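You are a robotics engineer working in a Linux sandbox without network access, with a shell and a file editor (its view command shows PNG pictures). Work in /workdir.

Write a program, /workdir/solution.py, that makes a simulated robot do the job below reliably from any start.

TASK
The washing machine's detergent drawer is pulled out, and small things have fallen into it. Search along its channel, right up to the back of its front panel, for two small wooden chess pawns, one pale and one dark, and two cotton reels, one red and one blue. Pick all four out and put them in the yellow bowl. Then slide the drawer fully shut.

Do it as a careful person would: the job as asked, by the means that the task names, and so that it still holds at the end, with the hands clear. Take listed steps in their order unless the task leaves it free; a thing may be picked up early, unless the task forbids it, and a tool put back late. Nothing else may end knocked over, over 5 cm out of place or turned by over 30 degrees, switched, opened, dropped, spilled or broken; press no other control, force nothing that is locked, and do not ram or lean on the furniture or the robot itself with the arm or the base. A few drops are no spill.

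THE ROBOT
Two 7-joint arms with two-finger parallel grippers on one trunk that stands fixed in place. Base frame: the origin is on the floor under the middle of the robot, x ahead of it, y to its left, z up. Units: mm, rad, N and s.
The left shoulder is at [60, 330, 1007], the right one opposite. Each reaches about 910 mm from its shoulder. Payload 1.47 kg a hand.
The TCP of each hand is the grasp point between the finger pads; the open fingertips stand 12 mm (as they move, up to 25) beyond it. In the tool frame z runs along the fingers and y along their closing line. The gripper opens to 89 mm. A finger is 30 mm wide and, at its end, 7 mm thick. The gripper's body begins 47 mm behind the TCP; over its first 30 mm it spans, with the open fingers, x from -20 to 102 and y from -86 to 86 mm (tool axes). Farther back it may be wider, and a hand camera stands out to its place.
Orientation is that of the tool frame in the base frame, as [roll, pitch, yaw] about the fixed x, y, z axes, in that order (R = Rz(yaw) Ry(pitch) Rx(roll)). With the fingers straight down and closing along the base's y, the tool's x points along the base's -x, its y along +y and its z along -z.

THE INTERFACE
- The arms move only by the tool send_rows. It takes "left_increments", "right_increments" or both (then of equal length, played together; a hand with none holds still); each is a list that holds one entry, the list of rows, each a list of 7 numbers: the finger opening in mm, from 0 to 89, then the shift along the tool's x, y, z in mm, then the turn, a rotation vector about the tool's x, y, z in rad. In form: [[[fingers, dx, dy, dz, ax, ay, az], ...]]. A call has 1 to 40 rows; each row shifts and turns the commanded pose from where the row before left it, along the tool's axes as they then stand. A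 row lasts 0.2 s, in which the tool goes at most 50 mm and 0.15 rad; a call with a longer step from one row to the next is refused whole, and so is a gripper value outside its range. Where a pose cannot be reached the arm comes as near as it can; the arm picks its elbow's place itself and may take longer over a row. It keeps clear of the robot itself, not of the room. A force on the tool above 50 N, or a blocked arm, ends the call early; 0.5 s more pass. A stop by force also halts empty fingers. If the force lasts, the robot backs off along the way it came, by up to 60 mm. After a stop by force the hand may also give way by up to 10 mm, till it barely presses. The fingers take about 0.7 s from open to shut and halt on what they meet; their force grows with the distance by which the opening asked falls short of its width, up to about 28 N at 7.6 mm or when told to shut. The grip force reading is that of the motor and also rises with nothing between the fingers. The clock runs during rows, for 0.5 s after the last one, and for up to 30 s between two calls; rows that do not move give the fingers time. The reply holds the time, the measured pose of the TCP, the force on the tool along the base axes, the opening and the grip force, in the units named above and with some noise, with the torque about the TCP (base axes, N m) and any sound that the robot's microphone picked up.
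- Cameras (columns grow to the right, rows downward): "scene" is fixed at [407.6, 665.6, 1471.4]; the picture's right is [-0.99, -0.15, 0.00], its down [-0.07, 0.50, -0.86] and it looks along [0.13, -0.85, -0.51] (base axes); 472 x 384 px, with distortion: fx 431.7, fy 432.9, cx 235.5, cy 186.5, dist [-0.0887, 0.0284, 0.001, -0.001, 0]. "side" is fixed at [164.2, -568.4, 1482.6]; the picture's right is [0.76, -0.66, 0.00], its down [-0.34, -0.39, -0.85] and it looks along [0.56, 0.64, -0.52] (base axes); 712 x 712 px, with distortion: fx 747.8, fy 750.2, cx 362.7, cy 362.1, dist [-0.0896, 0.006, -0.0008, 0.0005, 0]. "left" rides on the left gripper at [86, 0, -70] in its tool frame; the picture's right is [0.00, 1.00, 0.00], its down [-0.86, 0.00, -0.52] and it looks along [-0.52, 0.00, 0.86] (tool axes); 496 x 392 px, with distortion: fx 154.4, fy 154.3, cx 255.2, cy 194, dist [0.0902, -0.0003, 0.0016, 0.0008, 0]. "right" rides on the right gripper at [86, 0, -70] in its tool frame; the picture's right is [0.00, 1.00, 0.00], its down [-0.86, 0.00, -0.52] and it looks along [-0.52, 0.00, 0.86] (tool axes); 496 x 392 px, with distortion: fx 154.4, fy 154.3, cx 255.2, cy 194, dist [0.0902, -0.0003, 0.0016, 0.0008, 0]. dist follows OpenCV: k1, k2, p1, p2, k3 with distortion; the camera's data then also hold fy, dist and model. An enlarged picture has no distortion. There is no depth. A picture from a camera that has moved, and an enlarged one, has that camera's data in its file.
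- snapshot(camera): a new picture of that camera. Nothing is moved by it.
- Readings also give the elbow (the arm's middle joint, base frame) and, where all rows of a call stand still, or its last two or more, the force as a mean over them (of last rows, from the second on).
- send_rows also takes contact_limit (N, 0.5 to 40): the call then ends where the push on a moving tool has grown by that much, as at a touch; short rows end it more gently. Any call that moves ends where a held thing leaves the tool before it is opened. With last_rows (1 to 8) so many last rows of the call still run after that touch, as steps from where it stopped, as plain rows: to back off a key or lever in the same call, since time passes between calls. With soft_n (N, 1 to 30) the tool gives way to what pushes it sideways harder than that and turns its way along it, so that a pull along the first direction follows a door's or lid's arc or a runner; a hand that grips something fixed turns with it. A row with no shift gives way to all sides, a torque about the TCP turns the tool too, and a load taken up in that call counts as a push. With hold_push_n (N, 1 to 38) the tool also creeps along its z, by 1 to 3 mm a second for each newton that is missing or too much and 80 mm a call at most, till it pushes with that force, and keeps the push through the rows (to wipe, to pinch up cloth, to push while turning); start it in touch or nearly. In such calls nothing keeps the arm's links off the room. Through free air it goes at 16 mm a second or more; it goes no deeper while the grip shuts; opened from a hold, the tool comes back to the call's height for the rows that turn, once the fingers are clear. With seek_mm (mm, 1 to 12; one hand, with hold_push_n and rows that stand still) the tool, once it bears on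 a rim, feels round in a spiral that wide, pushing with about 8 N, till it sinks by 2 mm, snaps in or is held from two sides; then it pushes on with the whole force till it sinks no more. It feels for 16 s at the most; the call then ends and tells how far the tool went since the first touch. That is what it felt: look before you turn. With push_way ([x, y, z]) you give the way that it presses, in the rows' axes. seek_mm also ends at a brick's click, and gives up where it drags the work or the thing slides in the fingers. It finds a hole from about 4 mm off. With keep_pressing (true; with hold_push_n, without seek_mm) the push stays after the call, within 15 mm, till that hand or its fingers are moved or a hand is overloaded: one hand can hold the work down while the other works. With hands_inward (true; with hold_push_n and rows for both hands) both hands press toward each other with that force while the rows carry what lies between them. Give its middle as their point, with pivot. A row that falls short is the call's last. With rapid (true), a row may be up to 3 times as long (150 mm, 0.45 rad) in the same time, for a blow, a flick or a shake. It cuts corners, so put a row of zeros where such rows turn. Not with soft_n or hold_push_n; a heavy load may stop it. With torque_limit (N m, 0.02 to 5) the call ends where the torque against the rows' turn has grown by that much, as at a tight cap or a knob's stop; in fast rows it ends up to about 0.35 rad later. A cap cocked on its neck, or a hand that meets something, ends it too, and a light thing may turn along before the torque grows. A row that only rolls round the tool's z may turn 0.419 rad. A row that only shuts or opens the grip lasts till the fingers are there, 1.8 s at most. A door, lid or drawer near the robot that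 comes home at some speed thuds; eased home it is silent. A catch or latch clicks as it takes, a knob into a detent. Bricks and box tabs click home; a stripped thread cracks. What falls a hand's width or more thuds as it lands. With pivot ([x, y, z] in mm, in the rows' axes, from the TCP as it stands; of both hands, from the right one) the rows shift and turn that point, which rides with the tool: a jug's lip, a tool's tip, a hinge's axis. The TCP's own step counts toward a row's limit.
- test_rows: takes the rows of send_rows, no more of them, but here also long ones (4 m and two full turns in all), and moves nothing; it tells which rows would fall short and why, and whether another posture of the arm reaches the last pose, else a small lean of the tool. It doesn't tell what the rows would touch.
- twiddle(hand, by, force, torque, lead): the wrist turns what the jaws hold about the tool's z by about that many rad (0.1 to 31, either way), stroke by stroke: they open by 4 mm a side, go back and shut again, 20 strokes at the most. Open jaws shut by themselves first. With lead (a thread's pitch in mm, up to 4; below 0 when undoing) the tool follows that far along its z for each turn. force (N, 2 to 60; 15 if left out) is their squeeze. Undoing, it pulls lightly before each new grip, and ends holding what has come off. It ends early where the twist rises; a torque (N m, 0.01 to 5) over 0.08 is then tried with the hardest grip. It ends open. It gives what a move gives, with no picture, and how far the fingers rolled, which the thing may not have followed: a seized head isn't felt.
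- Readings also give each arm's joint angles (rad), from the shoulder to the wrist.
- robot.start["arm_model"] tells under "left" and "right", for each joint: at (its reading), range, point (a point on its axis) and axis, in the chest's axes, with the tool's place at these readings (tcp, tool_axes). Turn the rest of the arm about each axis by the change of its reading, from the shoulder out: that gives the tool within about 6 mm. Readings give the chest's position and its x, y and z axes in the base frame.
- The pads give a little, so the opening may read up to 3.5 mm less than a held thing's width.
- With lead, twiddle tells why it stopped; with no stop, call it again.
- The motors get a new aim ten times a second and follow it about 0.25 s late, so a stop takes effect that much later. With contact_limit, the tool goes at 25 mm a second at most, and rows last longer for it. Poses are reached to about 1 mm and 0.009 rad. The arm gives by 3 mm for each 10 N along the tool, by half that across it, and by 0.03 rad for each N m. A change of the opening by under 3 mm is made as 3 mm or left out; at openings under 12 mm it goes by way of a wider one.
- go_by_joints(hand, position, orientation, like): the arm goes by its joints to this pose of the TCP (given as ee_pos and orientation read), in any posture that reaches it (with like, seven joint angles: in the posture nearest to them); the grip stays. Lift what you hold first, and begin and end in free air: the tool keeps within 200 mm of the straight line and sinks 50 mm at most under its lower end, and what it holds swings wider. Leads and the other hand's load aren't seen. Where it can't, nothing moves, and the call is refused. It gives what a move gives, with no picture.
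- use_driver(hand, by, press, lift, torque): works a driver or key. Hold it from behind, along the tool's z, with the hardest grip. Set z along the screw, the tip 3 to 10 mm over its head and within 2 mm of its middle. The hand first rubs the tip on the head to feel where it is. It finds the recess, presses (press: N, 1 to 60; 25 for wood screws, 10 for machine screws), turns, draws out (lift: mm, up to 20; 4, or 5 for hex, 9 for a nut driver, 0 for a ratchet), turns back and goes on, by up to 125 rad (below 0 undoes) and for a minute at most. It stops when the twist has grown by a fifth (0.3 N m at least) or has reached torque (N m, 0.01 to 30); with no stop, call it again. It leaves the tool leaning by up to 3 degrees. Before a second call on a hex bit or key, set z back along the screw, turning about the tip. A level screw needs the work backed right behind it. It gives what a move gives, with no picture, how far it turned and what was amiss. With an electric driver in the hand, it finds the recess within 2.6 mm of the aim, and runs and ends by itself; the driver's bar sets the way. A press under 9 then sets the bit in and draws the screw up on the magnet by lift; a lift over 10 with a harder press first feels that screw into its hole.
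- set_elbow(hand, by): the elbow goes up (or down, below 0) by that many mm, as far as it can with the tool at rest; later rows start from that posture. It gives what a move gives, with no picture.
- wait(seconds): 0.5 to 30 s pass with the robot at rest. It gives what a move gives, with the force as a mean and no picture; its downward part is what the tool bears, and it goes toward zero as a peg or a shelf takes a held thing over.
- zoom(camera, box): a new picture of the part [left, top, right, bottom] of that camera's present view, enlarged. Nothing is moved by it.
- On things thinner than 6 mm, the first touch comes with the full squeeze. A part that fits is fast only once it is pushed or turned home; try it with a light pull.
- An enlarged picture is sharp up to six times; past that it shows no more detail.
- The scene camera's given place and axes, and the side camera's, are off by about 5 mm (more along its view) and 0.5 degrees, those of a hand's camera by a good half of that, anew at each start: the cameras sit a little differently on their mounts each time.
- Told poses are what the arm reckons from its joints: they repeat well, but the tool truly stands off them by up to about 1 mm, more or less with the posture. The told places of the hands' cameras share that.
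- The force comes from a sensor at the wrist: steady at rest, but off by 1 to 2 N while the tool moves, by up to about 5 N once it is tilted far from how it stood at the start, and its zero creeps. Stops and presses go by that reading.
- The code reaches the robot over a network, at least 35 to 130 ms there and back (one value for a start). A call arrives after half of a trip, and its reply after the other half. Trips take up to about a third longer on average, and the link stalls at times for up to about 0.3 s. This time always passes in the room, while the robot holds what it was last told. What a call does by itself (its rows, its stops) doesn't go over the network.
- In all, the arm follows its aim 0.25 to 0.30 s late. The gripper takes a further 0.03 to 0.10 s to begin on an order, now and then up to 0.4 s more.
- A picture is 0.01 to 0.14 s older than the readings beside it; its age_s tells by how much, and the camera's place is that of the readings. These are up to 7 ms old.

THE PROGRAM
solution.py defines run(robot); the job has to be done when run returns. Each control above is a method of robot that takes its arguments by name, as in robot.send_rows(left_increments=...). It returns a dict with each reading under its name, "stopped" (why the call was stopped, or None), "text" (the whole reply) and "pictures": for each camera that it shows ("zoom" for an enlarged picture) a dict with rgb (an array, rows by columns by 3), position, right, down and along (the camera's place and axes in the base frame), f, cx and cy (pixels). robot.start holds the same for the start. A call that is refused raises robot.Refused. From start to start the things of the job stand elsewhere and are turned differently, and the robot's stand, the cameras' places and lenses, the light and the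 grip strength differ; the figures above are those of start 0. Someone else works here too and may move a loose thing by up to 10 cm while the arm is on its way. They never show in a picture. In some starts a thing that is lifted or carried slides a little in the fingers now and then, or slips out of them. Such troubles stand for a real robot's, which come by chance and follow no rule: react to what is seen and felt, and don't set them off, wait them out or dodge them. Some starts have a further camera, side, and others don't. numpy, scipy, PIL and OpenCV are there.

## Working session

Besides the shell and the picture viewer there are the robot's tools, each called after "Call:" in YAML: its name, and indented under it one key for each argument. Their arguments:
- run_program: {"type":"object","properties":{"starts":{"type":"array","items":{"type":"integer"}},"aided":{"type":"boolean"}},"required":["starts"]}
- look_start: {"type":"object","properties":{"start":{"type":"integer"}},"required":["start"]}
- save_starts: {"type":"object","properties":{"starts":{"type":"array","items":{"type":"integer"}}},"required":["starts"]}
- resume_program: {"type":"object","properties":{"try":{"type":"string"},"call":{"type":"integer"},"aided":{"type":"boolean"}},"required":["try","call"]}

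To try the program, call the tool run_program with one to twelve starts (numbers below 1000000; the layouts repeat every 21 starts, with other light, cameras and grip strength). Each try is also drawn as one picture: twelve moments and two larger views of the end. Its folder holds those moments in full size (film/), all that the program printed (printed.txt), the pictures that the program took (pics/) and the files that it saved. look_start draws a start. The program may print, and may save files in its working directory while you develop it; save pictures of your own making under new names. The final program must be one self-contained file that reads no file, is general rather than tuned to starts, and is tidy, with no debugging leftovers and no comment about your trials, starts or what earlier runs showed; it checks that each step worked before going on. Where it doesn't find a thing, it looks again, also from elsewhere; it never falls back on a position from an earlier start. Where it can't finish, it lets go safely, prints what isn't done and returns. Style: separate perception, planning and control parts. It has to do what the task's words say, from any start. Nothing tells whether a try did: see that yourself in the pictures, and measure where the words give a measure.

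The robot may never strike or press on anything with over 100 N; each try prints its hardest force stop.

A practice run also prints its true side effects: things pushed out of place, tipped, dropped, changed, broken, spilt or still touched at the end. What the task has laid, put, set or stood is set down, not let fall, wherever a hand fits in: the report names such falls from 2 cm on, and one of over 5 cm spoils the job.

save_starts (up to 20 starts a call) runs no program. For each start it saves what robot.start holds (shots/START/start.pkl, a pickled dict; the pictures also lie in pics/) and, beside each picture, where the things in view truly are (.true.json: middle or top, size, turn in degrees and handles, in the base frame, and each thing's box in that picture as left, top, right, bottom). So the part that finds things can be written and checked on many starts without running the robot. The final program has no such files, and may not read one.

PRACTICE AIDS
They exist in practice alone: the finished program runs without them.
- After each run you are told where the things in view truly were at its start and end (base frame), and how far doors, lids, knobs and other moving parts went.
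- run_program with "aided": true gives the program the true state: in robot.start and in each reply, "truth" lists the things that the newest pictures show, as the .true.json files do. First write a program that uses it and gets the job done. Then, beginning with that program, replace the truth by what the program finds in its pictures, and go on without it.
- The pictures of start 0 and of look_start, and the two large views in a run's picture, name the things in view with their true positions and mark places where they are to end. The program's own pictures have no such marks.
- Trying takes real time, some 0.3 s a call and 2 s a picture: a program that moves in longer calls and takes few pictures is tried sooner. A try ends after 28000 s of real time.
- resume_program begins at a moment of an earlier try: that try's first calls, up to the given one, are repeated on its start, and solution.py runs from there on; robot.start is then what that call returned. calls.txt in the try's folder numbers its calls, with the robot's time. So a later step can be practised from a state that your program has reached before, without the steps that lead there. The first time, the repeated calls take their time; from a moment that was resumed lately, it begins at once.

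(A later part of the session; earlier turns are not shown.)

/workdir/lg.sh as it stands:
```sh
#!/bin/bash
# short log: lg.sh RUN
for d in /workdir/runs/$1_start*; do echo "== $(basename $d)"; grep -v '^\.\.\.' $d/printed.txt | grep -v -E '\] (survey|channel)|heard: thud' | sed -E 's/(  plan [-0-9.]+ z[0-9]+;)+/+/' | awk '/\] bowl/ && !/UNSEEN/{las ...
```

Call:
run_program:
  starts: [13,15,16,17,19,20,22,24]

```text
start 13: the program ran to its end; ended at 371 s after 183 calls; force stops 0; side effects: none; picture: runs/020_start13/film.png
truly, at the start (base frame, mm): chess pawn middle [333.0, -70.0, 780.0], turned -86.0 degrees; cereal bowl middle [618.0, -175.0, 940.0], turned -124.0 degrees; chess pawn middle [341.0, -1.0, 780.0], turned 13.0 degrees; cotton reel middle [376.0, -72.0, 784.0], turned -86.0 degrees; cotton reel middle [388.0, -17.0, 784.0], turned -68.0 degrees; detergent drawer middle [330.0, -43.0, 780.0], slid to 130.0 (shut 0.0, open 130.0)
truly, at the end (base frame, mm): chess pawn middle [626.0, -194.0, 937.0], turned -147.0 degrees; cereal bowl middle [617.0, -175.0, 940.0], turned -124.0 degrees; chess pawn middle [600.0, -190.0, 937.0], turned 63.0 degrees; cotton reel middle [628.0, -154.0, 941.0], turned -118.0 degrees; cotton reel middle [599.0, -162.0, 941.0], turned -80.0 degrees; detergent drawer middle [460.0, -34.0, 780.0], slid to -0.0 (shut 0.0, open 130.0); washing machine delay button middle [422.0, -227.0, 752.0], slid to -0.0 (shut 0.0, open 2.0); washing machine speed button middle [427.0, -292.0, 752.0], slid to -0.0 (shut 0.0, open 2.0); washing machine start button middle [431.0, -357.0, 752.0], slid to -0.0 (shut 0.0, open 2.0)
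truly, parts that move: detergent drawer slides from 0 (shut) to 130 (open) mm: 130 at the start, -0 to 130 on the way, -0 at the end; washing machine delay button slides from 0 (shut) to 2 (open) mm: -0 at the start, -0 to -0 on the way, -0 at the end; washing machine speed button slides from 0 (shut) to 2 (open) mm: -0 at the start, -0 to -0 on the way, -0 at the end; washing machine start button slides from 0 (shut) to 2 (open) mm: -0 at the start, -0 to -0 on the way, -0 at the end; washing machine programme dial turns from 0 (shut) to 315 (open) degrees: 0 at the start, 0 to 0 on the way, 0 at the end; washer door turns from 0 (shut) to 125 (open) degrees: 0 at the start, 0 to 0 on the way, 0 at the end
..................................................................................................................................................................................................................................................................................................................................................................................................................................................................................................................................................................................................................................................................................................................................................................................................................................................................................................................................................................................................................................................................................................................................................................................................................................................................................................................................................................................................................................................................................................................................................................................................................................................................................................................................................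.................................................................................................................................................................................................................................................................................................................................................................................................................................................................................................................................................................................................................................................................................................................................................................................................................................................

start 15: the program ran to its end; ended at 437 s after 354 calls; force stops 0; side effects: none; picture: runs/020_start15/film.png
truly, at the start (base frame, mm): chess pawn middle [328.0, 139.0, 780.0], turned 161.0 degrees; cereal bowl middle [875.0, 200.0, 940.0], turned -49.0 degrees; chess pawn middle [337.0, 191.0, 780.0], turned -90.0 degrees; cotton reel middle [380.0, 136.0, 784.0], turned -90.0 degrees; cotton reel middle [380.0, 196.0, 784.0], turned -90.0 degrees; detergent drawer middle [335.0, 168.0, 780.0], slid to 130.0 (shut 0.0, open 130.0)
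truly, at the end (base frame, mm): chess pawn middle [852.0, 168.0, 934.0], turned 111.0 degrees; cereal bowl middle [874.0, 199.0, 940.0], turned -49.0 degrees; chess pawn middle [890.0, 200.0, 927.0], turned 116.0 degrees; cotton reel middle [882.0, 216.0, 941.0], turned -94.0 degrees; cotton reel middle [856.0, 203.0, 941.0], turned -117.0 degrees; detergent drawer middle [465.0, 169.0, 780.0], slid to -0.0 (shut 0.0, open 130.0); washing machine delay button middle [417.0, -21.0, 752.0], slid to -0.0 (shut 0.0, open 2.0); washing machine speed button middle [417.0, -86.0, 752.0], slid to -0.0 (shut 0.0, open 2.0); laundry capsule middle [477.0, -446.0, 944.0], turned -90.0 degrees; laundry capsule middle [477.0, -496.0, 944.0], turned -90.0 degrees; laundry capsule middle [477.0, -446.0, 924.0], turned -90.0 degrees; laundry capsule tub middle [500.0, -471.0, 952.0], turned -90.0 degrees; fabric softener bottle middle [615.0, -425.0, 1045.0], turned -100.0 degrees; washing machine start button middle [417.0, -151.0, 752.0], slid to -0.0 (shut 0.0, open 2.0); laundry capsule middle [523.0, -446.0, 924.0], turned -90.0 degrees; laundry capsule middle [523.0, -496.0, 924.0], turned -90.0 degrees
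truly, parts that move: detergent drawer slides from 0 (shut) to 130 (open) mm: 130 at the start, -0 to 130 on the way, -0 at the end; washing machine delay button slides from 0 (shut) to 2 (open) mm: -0 at the start, -0 to -0 on the way, -0 at the end; washing machine speed button slides from 0 (shut) to 2 (open) mm: -0 at the start, -0 to -0 on the way, -0 at the end; washer door turns from 0 (shut) to 125 (open) degrees: 0 at the start, 0 to 0 on the way, 0 at the end; kitchen tap lever turns from 0 (shut) to 28 (open) degrees: -0 at the start, -0 to -0 on the way, -0 at the end; tap spout turns from 0 (shut) to 85 (open) degrees: 0 at the start, 0 to 0 on the way, 0 at the end; washing machine programme dial turns from 0 (shut) to 315 (open) degrees: 0 at the start, 0 to 0 on the way, 0 at the end; washing machine start button slides from 0 (shut) to 2 (open) mm: -0 at the start, -0 to -0 on the way, -0 at the end
............................................................................................................................................................................................................................................................................................................................................................................................................................................................................................................................................................................................................................................................................................................................................................................................................................................................................................................................................................................................................................................................................................................................................................................................................................................................................................................................................................................................................................................................................................................................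.......................................................................................................................................................................................................................................................................................................................................................................................................................................................................................................................................................................................................................................................................................................................................................................................................................................................................................................................................................................................................................................................................

start 16: the program ran to its end; ended at 329 s after 254 calls; force stops 0; side effects: none; picture: runs/020_start16/film.png
truly, at the start (base frame, mm): chess pawn middle [345.0, 116.0, 780.0], turned -84.0 degrees; cereal bowl middle [856.0, 76.0, 940.0], turned -173.0 degrees; chess pawn middle [339.0, 166.0, 780.0], turned -84.0 degrees; cotton reel middle [388.0, 116.0, 784.0], turned -84.0 degrees; cotton reel middle [381.0, 175.0, 784.0], turned -84.0 degrees; detergent drawer middle [341.0, 143.0, 780.0], slid to 130.0 (shut 0.0, open 130.0); washing machine delay button middle [441.0, -37.0, 752.0], slid to -0.0 (shut 0.0, open 2.0); washing machine speed button middle [448.0, -102.0, 752.0], slid to -0.0 (shut 0.0, open 2.0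)
truly, at the end (base frame, mm): chess pawn middle [884.0, 64.0, 930.0], turned -106.0 degrees; cereal bowl middle [856.0, 77.0, 940.0], turned -174.0 degrees; chess pawn middle [851.0, 69.0, 937.0], turned -90.0 degrees; cotton reel middle [856.0, 92.0, 932.0], turned -82.0 degrees; cotton reel middle [852.0, 121.0, 958.0], turned -127.0 degrees; detergent drawer middle [470.0, 157.0, 780.0], slid to -0.0 (shut 0.0, open 130.0); washing machine delay button middle [441.0, -37.0, 752.0], slid to -0.0 (shut 0.0, open 2.0); washing machine speed button middle [448.0, -102.0, 752.0], slid to -0.0 (shut 0.0, open 2.0); washing machine start button middle [455.0, -167.0, 752.0], slid to -0.0 (shut 0.0, open 2.0); laundry capsule middle [546.0, -453.0, 944.0], turned -84.0 degrees; laundry capsule middle [551.0, -503.0, 944.0], turned -84.0 degrees; laundry capsule middle [546.0, -453.0, 924.0], turned -84.0 degrees
truly, parts that move: detergent drawer slides from 0 (shut) to 130 (open) mm: 130 at the start, -0 to 130 on the way, -0 at the end; washing machine delay button slides from 0 (shut) to 2 (open) mm: -0 at the start, -0 to -0 on the way, -0 at the end; washing machine speed button slides from 0 (shut) to 2 (open) mm: -0 at the start, -0 to -0 on the way, -0 at the end; washing machine start button slides from 0 (shut) to 2 (open) mm: -0 at the start, -0 to -0 on the way, -0 at the end; washer door turns from 0 (shut) to 125 (open) degrees: 0 at the start, 0 to 0 on the way, 0 at the end; washing machine programme dial turns from 0 (shut) to 315 (open) degrees: 0 at the start, 0 to 0 on the way, 0 at the end; kitchen tap lever turns from 0 (shut) to 28 (open) degrees: -0 at the start, -0 to -0 on the way, -0 at the end; tap spout turns from 0 (shut) to 85 (open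) degrees: 0 at the start, 0 to 0 on the way, 0 at the end
.....................................................................................................................................................................................................................................................................................................................................................................................................................................................................................................................................................................................................................................................................................................................................................................................................................................................................................................................................................................................................................................................................................................................................................................................................................................................................................................................................................................................................................................................................................................................................................................................................................................................................................................................................................................................................................................................................................................................................................................................................................................................................................................................................................................................................................................................................................................................................................................................................................................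..............................................................................................................................................................

start 17: the program ran to its end; ended at 265 s after 175 calls; force stops 0; side effects: none; picture: runs/020_start17/film.png
truly, at the start (base frame, mm): chess pawn middle [258.0, -26.0, 780.0], turned -87.0 degrees; cereal bowl middle [780.0, 58.0, 940.0], turned -145.0 degrees; chess pawn middle [255.0, 24.0, 780.0], turned -87.0 degrees; cotton reel middle [301.0, -28.0, 784.0], turned -87.0 degrees; cotton reel middle [297.0, 32.0, 784.0], turned -87.0 degrees; detergent drawer middle [255.0, 1.0, 780.0], slid to 130.0 (shut 0.0, open 130.0); washing machine delay button middle [346.0, -184.0, 752.0], slid to -0.0 (shut 0.0, open 2.0); washing machine speed button middle [350.0, -249.0, 752.0], slid to -0.0 (shut 0.0, open 2.0)
truly, at the end (base frame, mm): chess pawn middle [768.0, 40.0, 937.0], turned -91.0 degrees; cereal bowl middle [780.0, 58.0, 940.0], turned -145.0 degrees; chess pawn middle [796.0, 40.0, 939.0], turned -91.0 degrees; cotton reel middle [762.0, 72.0, 941.0], turned -62.0 degrees; cotton reel middle [792.0, 78.0, 941.0], turned -133.0 degrees; detergent drawer middle [385.0, 9.0, 780.0], slid to -0.0 (shut 0.0, open 130.0); washing machine delay button middle [346.0, -184.0, 752.0], slid to -0.0 (shut 0.0, open 2.0); washing machine speed button middle [350.0, -249.0, 752.0], slid to -0.0 (shut 0.0, open 2.0); washing machine start button middle [354.0, -314.0, 752.0], slid to -0.0 (shut 0.0, open 2.0); fabric softener bottle middle [566.0, -577.0, 1045.0], turned -97.0 degrees; laundry capsule middle [429.0, -605.0, 944.0], turned -87.0 degrees; laundry capsule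 middle [429.0, -605.0, 924.0], turned -87.0 degrees
truly, parts that move: detergent drawer slides from 0 (shut) to 130 (open) mm: 130 at the start, -0 to 130 on the way, -0 at the end; washing machine delay button slides from 0 (shut) to 2 (open) mm: -0 at the start, -0 to -0 on the way, -0 at the end; washing machine speed button slides from 0 (shut) to 2 (open) mm: -0 at the start, -0 to -0 on the way, -0 at the end; washing machine start button slides from 0 (shut) to 2 (open) mm: -0 at the start, -0 to -0 on the way, -0 at the end; washer door turns from 0 (shut) to 125 (open) degrees: 0 at the start, 0 to 0 on the way, 0 at the end; kitchen tap lever turns from 0 (shut) to 28 (open) degrees: -0 at the start, -0 to -0 on the way, -0 at the end; tap spout turns from 0 (shut) to 85 (open) degrees: 0 at the start, 0 to 0 on the way, 0 at the end; kitchen window handle turns from 0 (shut) to 90 (open) degrees: 0 at the start, 0 to 0 on the way, 0 at the end
.................................................................................................................................................................................................................................................................................................................................................................................................................................................................................................................................................................................................................................................................................................................................................................................................................................................................................................................................................................................................................................................................................................................................................................................................................................................................................................................................................................................................................................................................................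..................................................................................................................................................................................................................................................................................................................................................................................................................................................................................................................................................................................................................................................................................................................................................................................................................................................................................................................................................................................................................................................................................................................

start 19: the program ran to its end; ended at 292 s after 150 calls; force stops 0; side effects: none; picture: runs/020_start19/film.png
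truly, at the start (base frame, mm): chess pawn middle [291.0, -13.0, 780.0], turned -86.0 degrees; cereal bowl middle [642.0, -129.0, 940.0], turned -57.0 degrees; chess pawn middle [275.0, 57.0, 780.0], turned 56.0 degrees; cotton reel middle [335.0, -15.0, 784.0], turned -86.0 degrees; cotton reel middle [330.0, 45.0, 784.0], turned -86.0 degrees; detergent drawer middle [288.0, 14.0, 780.0], slid to 130.0 (shut 0.0, open 130.0)
truly, at the end (base frame, mm): chess pawn middle [656.0, -149.0, 937.0], turned -146.0 degrees; cereal bowl middle [642.0, -129.0, 940.0], turned -58.0 degrees; chess pawn middle [629.0, -150.0, 937.0], turned 26.0 degrees; cotton reel middle [622.0, -116.0, 941.0], turned -54.0 degrees; cotton reel middle [655.0, -110.0, 941.0], turned -178.0 degrees; detergent drawer middle [418.0, 24.0, 780.0], slid to -0.0 (shut 0.0, open 130.0); washing machine delay button middle [382.0, -169.0, 752.0], slid to -0.0 (shut 0.0, open 2.0); washing machine speed button middle [387.0, -234.0, 752.0], slid to -0.0 (shut 0.0, open 2.0); washing machine start button middle [392.0, -299.0, 752.0], slid to -0.0 (shut 0.0, open 2.0)
truly, parts that move: detergent drawer slides from 0 (shut) to 130 (open) mm: 130 at the start, -0 to 130 on the way, -0 at the end; washing machine delay button slides from 0 (shut) to 2 (open) mm: -0 at the start, -0 to -0 on the way, -0 at the end; washing machine speed button slides from 0 (shut) to 2 (open) mm: -0 at the start, -0 to -0 on the way, -0 at the end; washing machine programme dial turns from 0 (shut) to 315 (open) degrees: 0 at the start, 0 to 0 on the way, 0 at the end; washer door turns from 0 (shut) to 125 (open) degrees: 0 at the start, 0 to 0 on the way, 0 at the end; washing machine start button slides from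 0 (shut) to 2 (open) mm: -0 at the start, -0 to -0 on the way, -0 at the end
..................................................................................................................................................................................................................................................................................................................................................................................................................................................................................................................................................................................................................................................................................................................................................................................................................................................................................................................................................................................................................................................................................................................................................................................................................................................................................................................................................................................................................................................................................................................................................................................................................................................................................................................................................................................................................................................................................................................................................................................................................................................................................................................................................................................................................................................................................................................................................................................................................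.................................................................................................................................................................................

start 20: the program ran to its end; ended at 664 s after 375 calls; force stops 0; side effects: none; picture: runs/020_start20/film.png
truly, at the start (base frame, mm): chess pawn middle [423.0, -69.0, 780.0], turned -126.0 degrees; cereal bowl middle [768.0, -18.0, 940.0], turned 83.0 degrees; chess pawn middle [433.0, -16.0, 780.0], turned -87.0 degrees; cotton reel middle [479.0, -69.0, 784.0], turned -87.0 degrees; cotton reel middle [476.0, -9.0, 784.0], turned -87.0 degrees; detergent drawer middle [433.0, -39.0, 780.0], slid to 130.0 (shut 0.0, open 130.0)
truly, at the end (base frame, mm): chess pawn middle [758.0, -43.0, 937.0], turned -120.0 degrees; cereal bowl middle [766.0, -19.0, 940.0], turned 82.0 degrees; chess pawn middle [783.0, -37.0, 937.0], turned -87.0 degrees; cotton reel middle [781.0, -1.0, 941.0], turned -53.0 degrees; cotton reel middle [745.0, -19.0, 936.0], turned -72.0 degrees; detergent drawer middle [563.0, -32.0, 780.0], slid to -0.0 (shut 0.0, open 130.0); washing machine delay button middle [524.0, -225.0, 752.0], slid to -0.0 (shut 0.0, open 2.0); washing machine speed button middle [528.0, -289.0, 752.0], slid to -0.0 (shut 0.0, open 2.0); washing machine start button middle [531.0, -354.0, 752.0], slid to -0.0 (shut 0.0, open 2.0)
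truly, parts that move: detergent drawer slides from 0 (shut) to 130 (open) mm: 130 at the start, -0 to 130 on the way, -0 at the end; washing machine delay button slides from 0 (shut) to 2 (open) mm: -0 at the start, -0 to -0 on the way, -0 at the end; washing machine speed button slides from 0 (shut) to 2 (open) mm: -0 at the start, -0 to -0 on the way, -0 at the end; washing machine start button slides from 0 (shut) to 2 (open) mm: -0 at the start, -0 to -0 on the way, -0 at the end; washing machine programme dial turns from 0 (shut) to 315 (open) degrees: 0 at the start, 0 to 0 on the way, 0 at the end; washer door turns from 0 (shut) to 125 (open) degrees: 0 at the start, 0 to 0 on the way, 0 at the end; kitchen tap lever turns from 0 (shut) to 28 (open) degrees: -0 at the start, -0 to -0 on the way, -0 at the end
.................................................................................................................................................................................................................................................................................................................................................................................................................................................................................................................................................................................................................................................................................................................................................................................................................................................................................................................................................................................................................................................................................................................................................................................................................................................................................................................................................................................................................................................................................................................................................................................................................................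..................................................................................................................................................................................................................................................................................................................................................................................................................................................................................................................................................................................................................................................................................................................................................................................................................................................................................................................................................................

start 22: the program ran to its end; ended at 306 s after 211 calls; force stops 0; side effects: chess pawn was let fall 4 cm into its place; picture: runs/020_start22/film.png
truly, at the start (base frame, mm): chess pawn middle [336.0, 112.0, 780.0], turned -91.0 degrees; cereal bowl middle [855.0, 100.0, 940.0], turned 142.0 degrees; chess pawn middle [335.0, 185.0, 780.0], turned 112.0 degrees; cotton reel middle [378.0, 106.0, 784.0], turned -91.0 degrees; cotton reel middle [379.0, 166.0, 784.0], turned -91.0 degrees; detergent drawer middle [335.0, 139.0, 780.0], slid to 130.0 (shut 0.0, open 130.0); washing machine delay button middle [412.0, -52.0, 752.0], slid to -0.0 (shut 0.0, open 2.0)
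truly, at the end (base frame, mm): chess pawn middle [874.0, 85.0, 937.0], turned -90.0 degrees; cereal bowl middle [854.0, 99.0, 940.0], turned 140.0 degrees; chess pawn middle [851.0, 73.0, 938.0], turned 155.0 degrees; cotton reel middle [842.0, 100.0, 941.0], turned -69.0 degrees; cotton reel middle [872.0, 113.0, 943.0], turned -128.0 degrees; detergent drawer middle [465.0, 137.0, 780.0], slid to -0.0 (shut 0.0, open 130.0); washing machine delay button middle [412.0, -52.0, 752.0], slid to -0.0 (shut 0.0, open 2.0); washing machine speed button middle [411.0, -117.0, 752.0], slid to -0.0 (shut 0.0, open 2.0); laundry capsule middle [464.0, -478.0, 944.0], turned -91.0 degrees; laundry capsule middle [463.0, -528.0, 944.0], turned -91.0 degrees; laundry capsule middle [464.0, -478.0, 924.0], turned -91.0 degrees; fabric softener bottle middle [602.0, -460.0, 1045.0], turned -101.0 degrees; laundry capsule tub middle [487.0, -503.0, 952.0], turned -91.0 degrees; washing machine start button middle [410.0, -182.0, 752.0], slid to -0.0 (shut 0.0, open 2.0); laundry capsule middle [510.0, -479.0, 924.0], turned -91.0 degrees; laundry capsule middle [509.0, -529.0, 924.0], turned -91.0 degrees
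truly, parts that move: detergent drawer slides from 0 (shut) to 130 (open) mm: 130 at the start, -0 to 130 on the way, -0 at the end; washing machine delay button slides from 0 (shut) to 2 (open) mm: -0 at the start, -0 to -0 on the way, -0 at the end; washing machine speed button slides from 0 (shut) to 2 (open) mm: -0 at the start, -0 to -0 on the way, -0 at the end; washing machine start button slides from 0 (shut) to 2 (open) mm: -0 at the start, -0 to -0 on the way, -0 at the end; washer door turns from 0 (shut) to 125 (open) degrees: 0 at the start, 0 to 0 on the way, 0 at the end; washing machine programme dial turns from 0 (shut) to 315 (open) degrees: 0 at the start, 0 to 0 on the way, 0 at the end; kitchen tap lever turns from 0 (shut) to 28 (open) degrees: -0 at the start, -0 to -0 on the way, -0 at the end
.................................................................................................................................................................................................................................................................................................................................................................................................................................................................................................................................................................................................................................................................................................................................................................................................................................................................................................................................................................................................................................................................................................................................................................................................................................................................................................................................................................................................................................................................................................................................................................................................................................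..................................................................................................................................................................................................................................................................................................................................................................................................................................................................................................................................................................................................................................................................................................................................................................................................................................................................................................................................................................

start 24: the program ran to its end; ended at 314 s after 161 calls; force stops 0; side effects: none; picture: runs/020_start24/film.png
truly, at the start (base frame, mm): chess pawn middle [256.0, 81.0, 780.0], turned -92.0 degrees; cereal bowl middle [569.0, -51.0, 940.0], turned 136.0 degrees; chess pawn middle [246.0, 150.0, 780.0], turned -27.0 degrees; cotton reel middle [299.0, 74.0, 784.0], turned -92.0 degrees; cotton reel middle [312.0, 140.0, 784.0], turned 172.0 degrees; detergent drawer middle [256.0, 108.0, 780.0], slid to 130.0 (shut 0.0, open 130.0)
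truly, at the end (base frame, mm): chess pawn middle [567.0, -75.0, 939.0], turned -53.0 degrees; cereal bowl middle [569.0, -51.0, 940.0], turned 136.0 degrees; chess pawn middle [559.0, -57.0, 927.0], turned -84.0 degrees; cotton reel middle [591.0, -42.0, 941.0], turned -32.0 degrees; cotton reel middle [552.0, -35.0, 941.0], turned 162.0 degrees; detergent drawer middle [386.0, 103.0, 780.0], slid to -0.0 (shut 0.0, open 130.0); washing machine delay button middle [329.0, -85.0, 752.0], slid to -0.0 (shut 0.0, open 2.0); fabric softener bottle middle [508.0, -498.0, 1045.0], turned -102.0 degrees; laundry capsule middle [370.0, -512.0, 944.0], turned -92.0 degrees; washing machine speed button middle [326.0, -150.0, 752.0], slid to -0.0 (shut 0.0, open 2.0); laundry capsule middle [370.0, -512.0, 924.0], turned -92.0 degrees; laundry capsule tub middle [391.0, -538.0, 952.0], turned -92.0 degrees; laundry capsule middle [367.0, -562.0, 944.0], turned -92.0 degrees; cookery book middle [571.0, -511.0, 1035.0], turned -92.0 degrees; laundry capsule middle [415.0, -514.0, 924.0], turned -92.0 degrees; laundry capsule middle [413.0, -564.0, 924.0], turned -92.0 degrees
truly, parts that move: detergent drawer slides from 0 (shut) to 130 (open) mm: 130 at the start, -0 to 130 on the way, -0 at the end; washing machine delay button slides from 0 (shut) to 2 (open) mm: -0 at the start, -0 to -0 on the way, -0 at the end; washing machine speed button slides from 0 (shut) to 2 (open) mm: -0 at the start, -0 to -0 on the way, -0 at the end; washing machine start button slides from 0 (shut) to 2 (open) mm: -0 at the start, -0 to -0 on the way, -0 at the end; washer door turns from 0 (shut) to 125 (open) degrees: 0 at the start, 0 to 0 on the way, 0 at the end; washing machine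 programme dial turns from 0 (shut) to 315 (open) degrees: 0 at the start, 0 to 0 on the way, 0 at the end
.....................................................................................................................................................................................................................................................................................................................................................................................................................................................................................................................................................................................................................................................................................................................................................................................................................................................................................................................................................................................................................................................................................................................................................................................................................................................................................................................................................................................................................................................................................................................................................................................................................................................................................................................................................................................................................................................................................................................................................................................................................................................................................................................................................................................................................................................................................................................................................................................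..............................................................................................................................................................................................................
```

```bash
cd /workdir && ./lg.sh 020
```

```text
== 020_start13
[29] right drawer [330.5 -43.2] 3.8 112.4 cal [-0.5 -0.4  3.2  0.7  1.7  0.7]
[54] pick pale pawn h0 p15 c4.0 w18.0 b10.1 16.8
[69]   set [318, -175, 940] low -0.1 p-0.01 h-0.98 16.8 [0.1 0.4 0.3]
[104] PICK FAILED blue reel h0 p25 c4.0 w30.0 b10.5 40.0
[131] pick dark pawn h-60 p0 c2.0 w18.0 b9.0 17.2
[144]   set [288, -165, 949] low 11.9 p0.00 h-0.09 17.2 [-0.1  0.8 -0.2]
[176] pick red reel h-30 p15 c2.0 w30.0 b9.0 29.2
[191]   set [326, -132, 945] low 0.6 p0.00 h-0.97 29.2 [-0.5  0.5  0.4]
[243] JOG
[285] JOG
[307] pick blue reel h0 p20 c2.0 w30.0 b9.2 29.5
[320]   set [287, -132, 947] low 4.3 p0.19 h-0.08 29.5 [-0.5  0.3 -0.2]
[327] bowl 33 [308, -149, 910] pale[315,-168,937]t0 dark[291,-162,937]t0 red[320,-129,946]t7 blue[292,-135,941]t0 
[365]   shut gap 1.7 True
Done: both pawns and both reels are in the bowl, and the drawer is shut.
== 020_start15
[31] left drawer [335.7 167.9] 0.3 112.5 cal [ 0.6 -2.   5.3 -0.5 -1.3  0.7]
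[56] pick dark pawn h0 p15 c4.0 w18.0 b10.8 16.8
[63]   STOP stopped in row 16 (left hand): the held thing left the tool; the commanded pose is now the measured one 0.0
The dark pawn has slipped out of the fingers.
[102] WORKTOP 21 dark[168,31,920]t101
[115] pick dark pawn h9 p0 c4.0 w26.0 b11.0 26.0
[129]   set [587, 16, 936] low 1.4 p0.81 h0.19 25.5 [-0.1  0.6  0.5]
[162] pick pale pawn h0 p0 c4.0 w18.0 b11.7 16.8
[179]   set [560, 5, 947] low 5.9 p0.59 h0.20 16.8 [-0.1  0.3  0.3]
[212] pick red reel h-38 p15 c3.0 w30.0 b10.5 29.7
[218]   STOP stopped in row 11 (left hand): the held thing left the tool; the commanded pose is now the measured one 0.0
The red reel has slipped out of the fingers.
[255] WORKTOP 43 red[184,15,925]t90
[267] pick red reel h32 p7 c4.0 w48.0 b11.3 48.1
[271]   STOP stopped in row 13 (left hand): the held thing left the tool; the commanded pose is now the measured one 4.4
The red reel has slipped out of the fingers.
[309] WORKTOP 55 red[348,52,925]t90
[322] pick red reel h-9 p0 c4.0 w48.0 b12.0 48.1
[333]   set [578, 44, 948] low 15.6 p0.70 h0.19 48.1 [-0.9  0.4  1. ]
[366] pick blue reel h38 p15 c3.0 w30.0 b10.5 29.7
[383]   set [545, 32, 945] low 0.5 p0.60 h0.19 29.7 [-0.1  0.6  0.6]
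[392] bowl 63 [569, 31, 910] dark[582,41,927]t101 pale[553,-3,927]t101 red[577,47,943]t63 blue[552,35,941]t0 
[431]   shut gap 1.5 True
Done: both pawns and both reels are in the bowl, and the drawer is shut.
== 020_start16
[31] left drawer [339.7 141.9] 6.0 113.7 cal [ 2.4  4.  -3.2 -0.2 -0.9  2.2]
[55] pick pale pawn h0 p15 c4.0 w18.0 b11.1 16.7
[62]   STOP stopped in row 15 (left hand): the held thing left the tool; the commanded pose is now the measured one 0.0
The pale pawn has slipped out of the fingers.
[96] WORKTOP 21 pale[171,-38,920]t101
[110] pick pale pawn h-5 p0 c4.0 w26.0 b11.0 26.0
[124]   set [558, -130, 948] low 9.7 p0.70 h0.04 26.0 [0.4 0.2 0.5]
[155] pick dark pawn h0 p15 c4.0 w18.0 b11.1 16.7
[172]   set [519, -124, 940] low -0.7 p0.70 h0.03 16.7 [-0.1 -0.4  0.8]
[204] pick red reel h-38 p15 c3.0 w30.0 b9.0 29.7
[220]   set [558, -91, 954] low 8.6 p0.80 h0.04 29.7 [-0.5 -0.5  1. ]
[252] pick blue reel h38 p15 c3.0 w30.0 b9.0 29.3
[268]   set [518, -99, 974] low 28.4 p0.70 h0.04 29.3 [-0.4 -0.1  1.1]
[276] bowl 39 [535, -118, 910] pale[562,-134,929]t95 dark[530,-125,937]t0 red[535,-103,932]t90 blue[538,-74,955]t34 
[314]   shut gap 2.5 True
[323]   shut gap 2.4 True
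Done: both pawns and both reels are in the bowl, and the drawer is shut.
== 020_start17
[28] left drawer [255.    1.7] 3.5 112.2 cal [-0.6  0.7 -7.6 -1.9 -1.  -0.7]
[54] pick dark pawn h0 p15 c4.0 w18.0 b10.5 16.8
[70]   set [571, 5, 941] low 1.4 p0.50 h-0.01 16.8 [0.6 0.3 0.9]
[102] pick pale pawn h0 p15 c4.0 w18.0 b10.8 16.8
[119]   set [542, 10, 939] low -0.1 p0.40 h-0.01 16.8 [1.  0.1 0.8]
[151] pick blue reel h38 p15 c3.0 w30.0 b10.5 29.6
[167]   set [565, 49, 944] low 0.1 p0.51 h-0.01 29.6 [ 0.8 -0.6  0.8]
[198] pick red reel h-38 p15 c3.0 w30.0 b9.0 29.6
[214]   set [538, 45, 945] low 2.1 p0.40 h-0.01 29.6 [ 1.  -0.6  0.9]
[222] bowl 27 [557, 27, 910] dark[571,10,940]t19 pale[546,9,937]t0 blue[571,46,941]t0 red[542,42,941]t0 
[260]   shut gap 0.9 True
Done: both pawns and both reels are in the bowl, and the drawer is shut.
== 020_start19
[29] right drawer [287.3  14.1] 4.5 112.8 cal [ 0.4  1.  -1.3 -0.4 -0.5 -1.1]
[53] pick pale pawn h0 p5 c4.0 w18.0 b12.0 16.8
[69]   set [383, -190, 939] low 0.6 p-0.00 h-0.91 16.8 [-0.3 -0.1  0.5]
[105] pick blue reel h38 p15 c3.0 w30.0 b9.0 29.3
[122]   set [391, -153, 944] low -0.2 p0.00 h-0.92 29.3 [-0.7 -0.2  0.2]
[157] pick red reel h-38 p15 c3.0 w30.0 b9.0 29.5
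[171]   set [356, -154, 942] low -0.4 p0.20 h-0.02 29.5 [ 0.1 -0.5  1. ]
[204] drag dark pawn
[226] pick dark pawn h0 p15 c4.0 w18.0 b10.9 17.3
[240]   set [357, -196, 944] low 4.6 p0.00 h-0.02 16.8 [0.3 0.2 0.9]
[248] bowl 29 [373, -168, 910] pale[384,-189,937]t0 blue[388,-149,941]t0 red[354,-154,941]t0 dark[359,-188,937]t0 
[287]   shut gap 1.0 True
Done: both pawns and both reels are in the bowl, and the drawer is shut.
== 020_start20
[32] right drawer [432.4 -38.3] 3.7 112.0 cal [-2.4 -4.7  8.  -4.7  1.2  1.4]
[58] pick dark pawn h0 p5 c4.0 w18.0 b12.0 16.7
[73]   set [377, -19, 940] low 0.3 p0.40 h0.07 16.7 [-0.5 -0.1  0.3]
[106] pick pale pawn h0 p0 c4.0 w18.0 b9.0 17.3
[121]   set [347, -18, 941] low 0.1 p0.40 h0.07 17.3 [-0.4 -0.1  0.3]
[156] pick red reel h-38 p15 c3.0 w30.0 b9.0 29.5
[171]   set [376, 24, 944] low -0.0 p0.51 h0.07 29.5 [-0.8 -0.2  0.3]
[222] JOG
[263] JOG
[306] JOG
[349] JOG
[376] drag blue reel
[423] JOG
[451] drag blue reel
[481] drag blue reel
[488]   NOT THERE right [ 4.4 10.9  0.9] -0.18 (row 1: joint 6 at its end (1 is at the shoulder); short by 3.0 mm and
[528] JOG
[532]   NOT THERE right [18.4 10.9  0.2] -0.13 (row 1: joint 6 at its end (1 is at the shoulder); short by 11.0 mm an
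[556] drag blue reel
[561]   NOT THERE right [ 4.6 12.  -0.5] -0.09 (row 1: joint 6 at its end (1 is at the shoulder); short by 6.0 mm and
[582] pick blue reel h0 p20 c3.0 w30.0 b15.0 29.5
[598]   set [331, -4, 963] low 18.7 p1.10 h0.07 29.5 [-1.6 -0.1 -0.8]
[624]   NOT THERE right [-106.6  109.3  -62. ] -0.28 (row 2: joint 6 at its end (1 is at the shoulder); short by 10.0 mm an
[617] bowl 49 [360, 1, 910] dark[376,-16,937]t0 pale[355,-21,937]t0 red[378,20,941]t0 blue[344,4,934]t93 
[658]   shut gap 1.3 True
Done: both pawns and both reels are in the bowl, and the drawer is shut.
== 020_start22
[30] left drawer [334.2 139.6] -1.0 112.5 cal [ 1.5  3.3 -4.5 -0.2 -0.2  0.9]
[57] pick pale pawn h0 p10 c4.0 w18.0 b12.0 16.8
[75]   set [560, -46, 941] low 0.3 p0.71 h0.06 16.8 [ 0.  -0.2  0.5]
[110] pick blue reel h38 p15 c3.0 w30.0 b10.5 29.6
[127]   set [563, -10, 945] low -0.3 p0.71 h0.07 29.6 [ 0.2 -0.4  0.5]
[162] pick red reel h-38 p15 c3.0 w30.0 b10.5 29.6
[178]   set [528, -31, 946] low 0.5 p0.70 h0.07 29.6 [ 0.8 -0.3  0.6]
[216] drag dark pawn
[239] pick dark pawn h-30 p0 c4.0 w18.0 b10.5 16.8
[255]   set [543, -56, 977] low 37.1 p0.80 h0.07 16.8 [ 0.3 -0.2  0.6]
[263] bowl 29 [550, -28, 910] pale[574,-40,941]t35 blue[568,-14,943]t10 red[539,-28,941]t0 dark[547,-53,937]t0 
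[300]   shut gap 1.1 True
Done: both pawns and both reels are in the bowl, and the drawer is shut.
== 020_start24
[30] left drawer [255.7 108. ] -2.3 112.6 cal [-1.5  1.   4.7  0.7  0.2  0. ]
[54] pick pale pawn h0 p15 c4.0 w18.0 b11.1 16.7
[70]   set [354, -168, 940] low 0.2 p0.00 h0.61 16.7 [-0.2  0.3 -0.1]
[102] pick red reel h-38 p15 c3.0 w30.0 b9.0 29.6
[118]   set [370, -133, 944] low -0.5 p0.00 h0.61 29.6 [-0.2 -0.1  0.3]
[154] drag blue reel
[176] pick blue reel h0 p20 c3.0 w30.0 b15.0 29.2
[189]   set [329, -129, 946] low 3.0 p0.21 h-0.29 29.2 [-0.3  0.2  0.2]
[224] drag dark pawn
[246] pick dark pawn h0 p10 c4.0 w18.0 b9.4 17.7
[262]   set [317, -165, 950] low 11.3 p0.00 h0.61 17.7 [0.4 0.5 0.4]
[270] bowl 31 [349, -144, 910] pale[348,-168,937]t0 red[372,-134,942]t6 blue[331,-129,941]t0 dark[340,-148,927]t101 
[308]   shut gap 0.8 True
Done: both pawns and both reels are in the bowl, and the drawer is shut.
```

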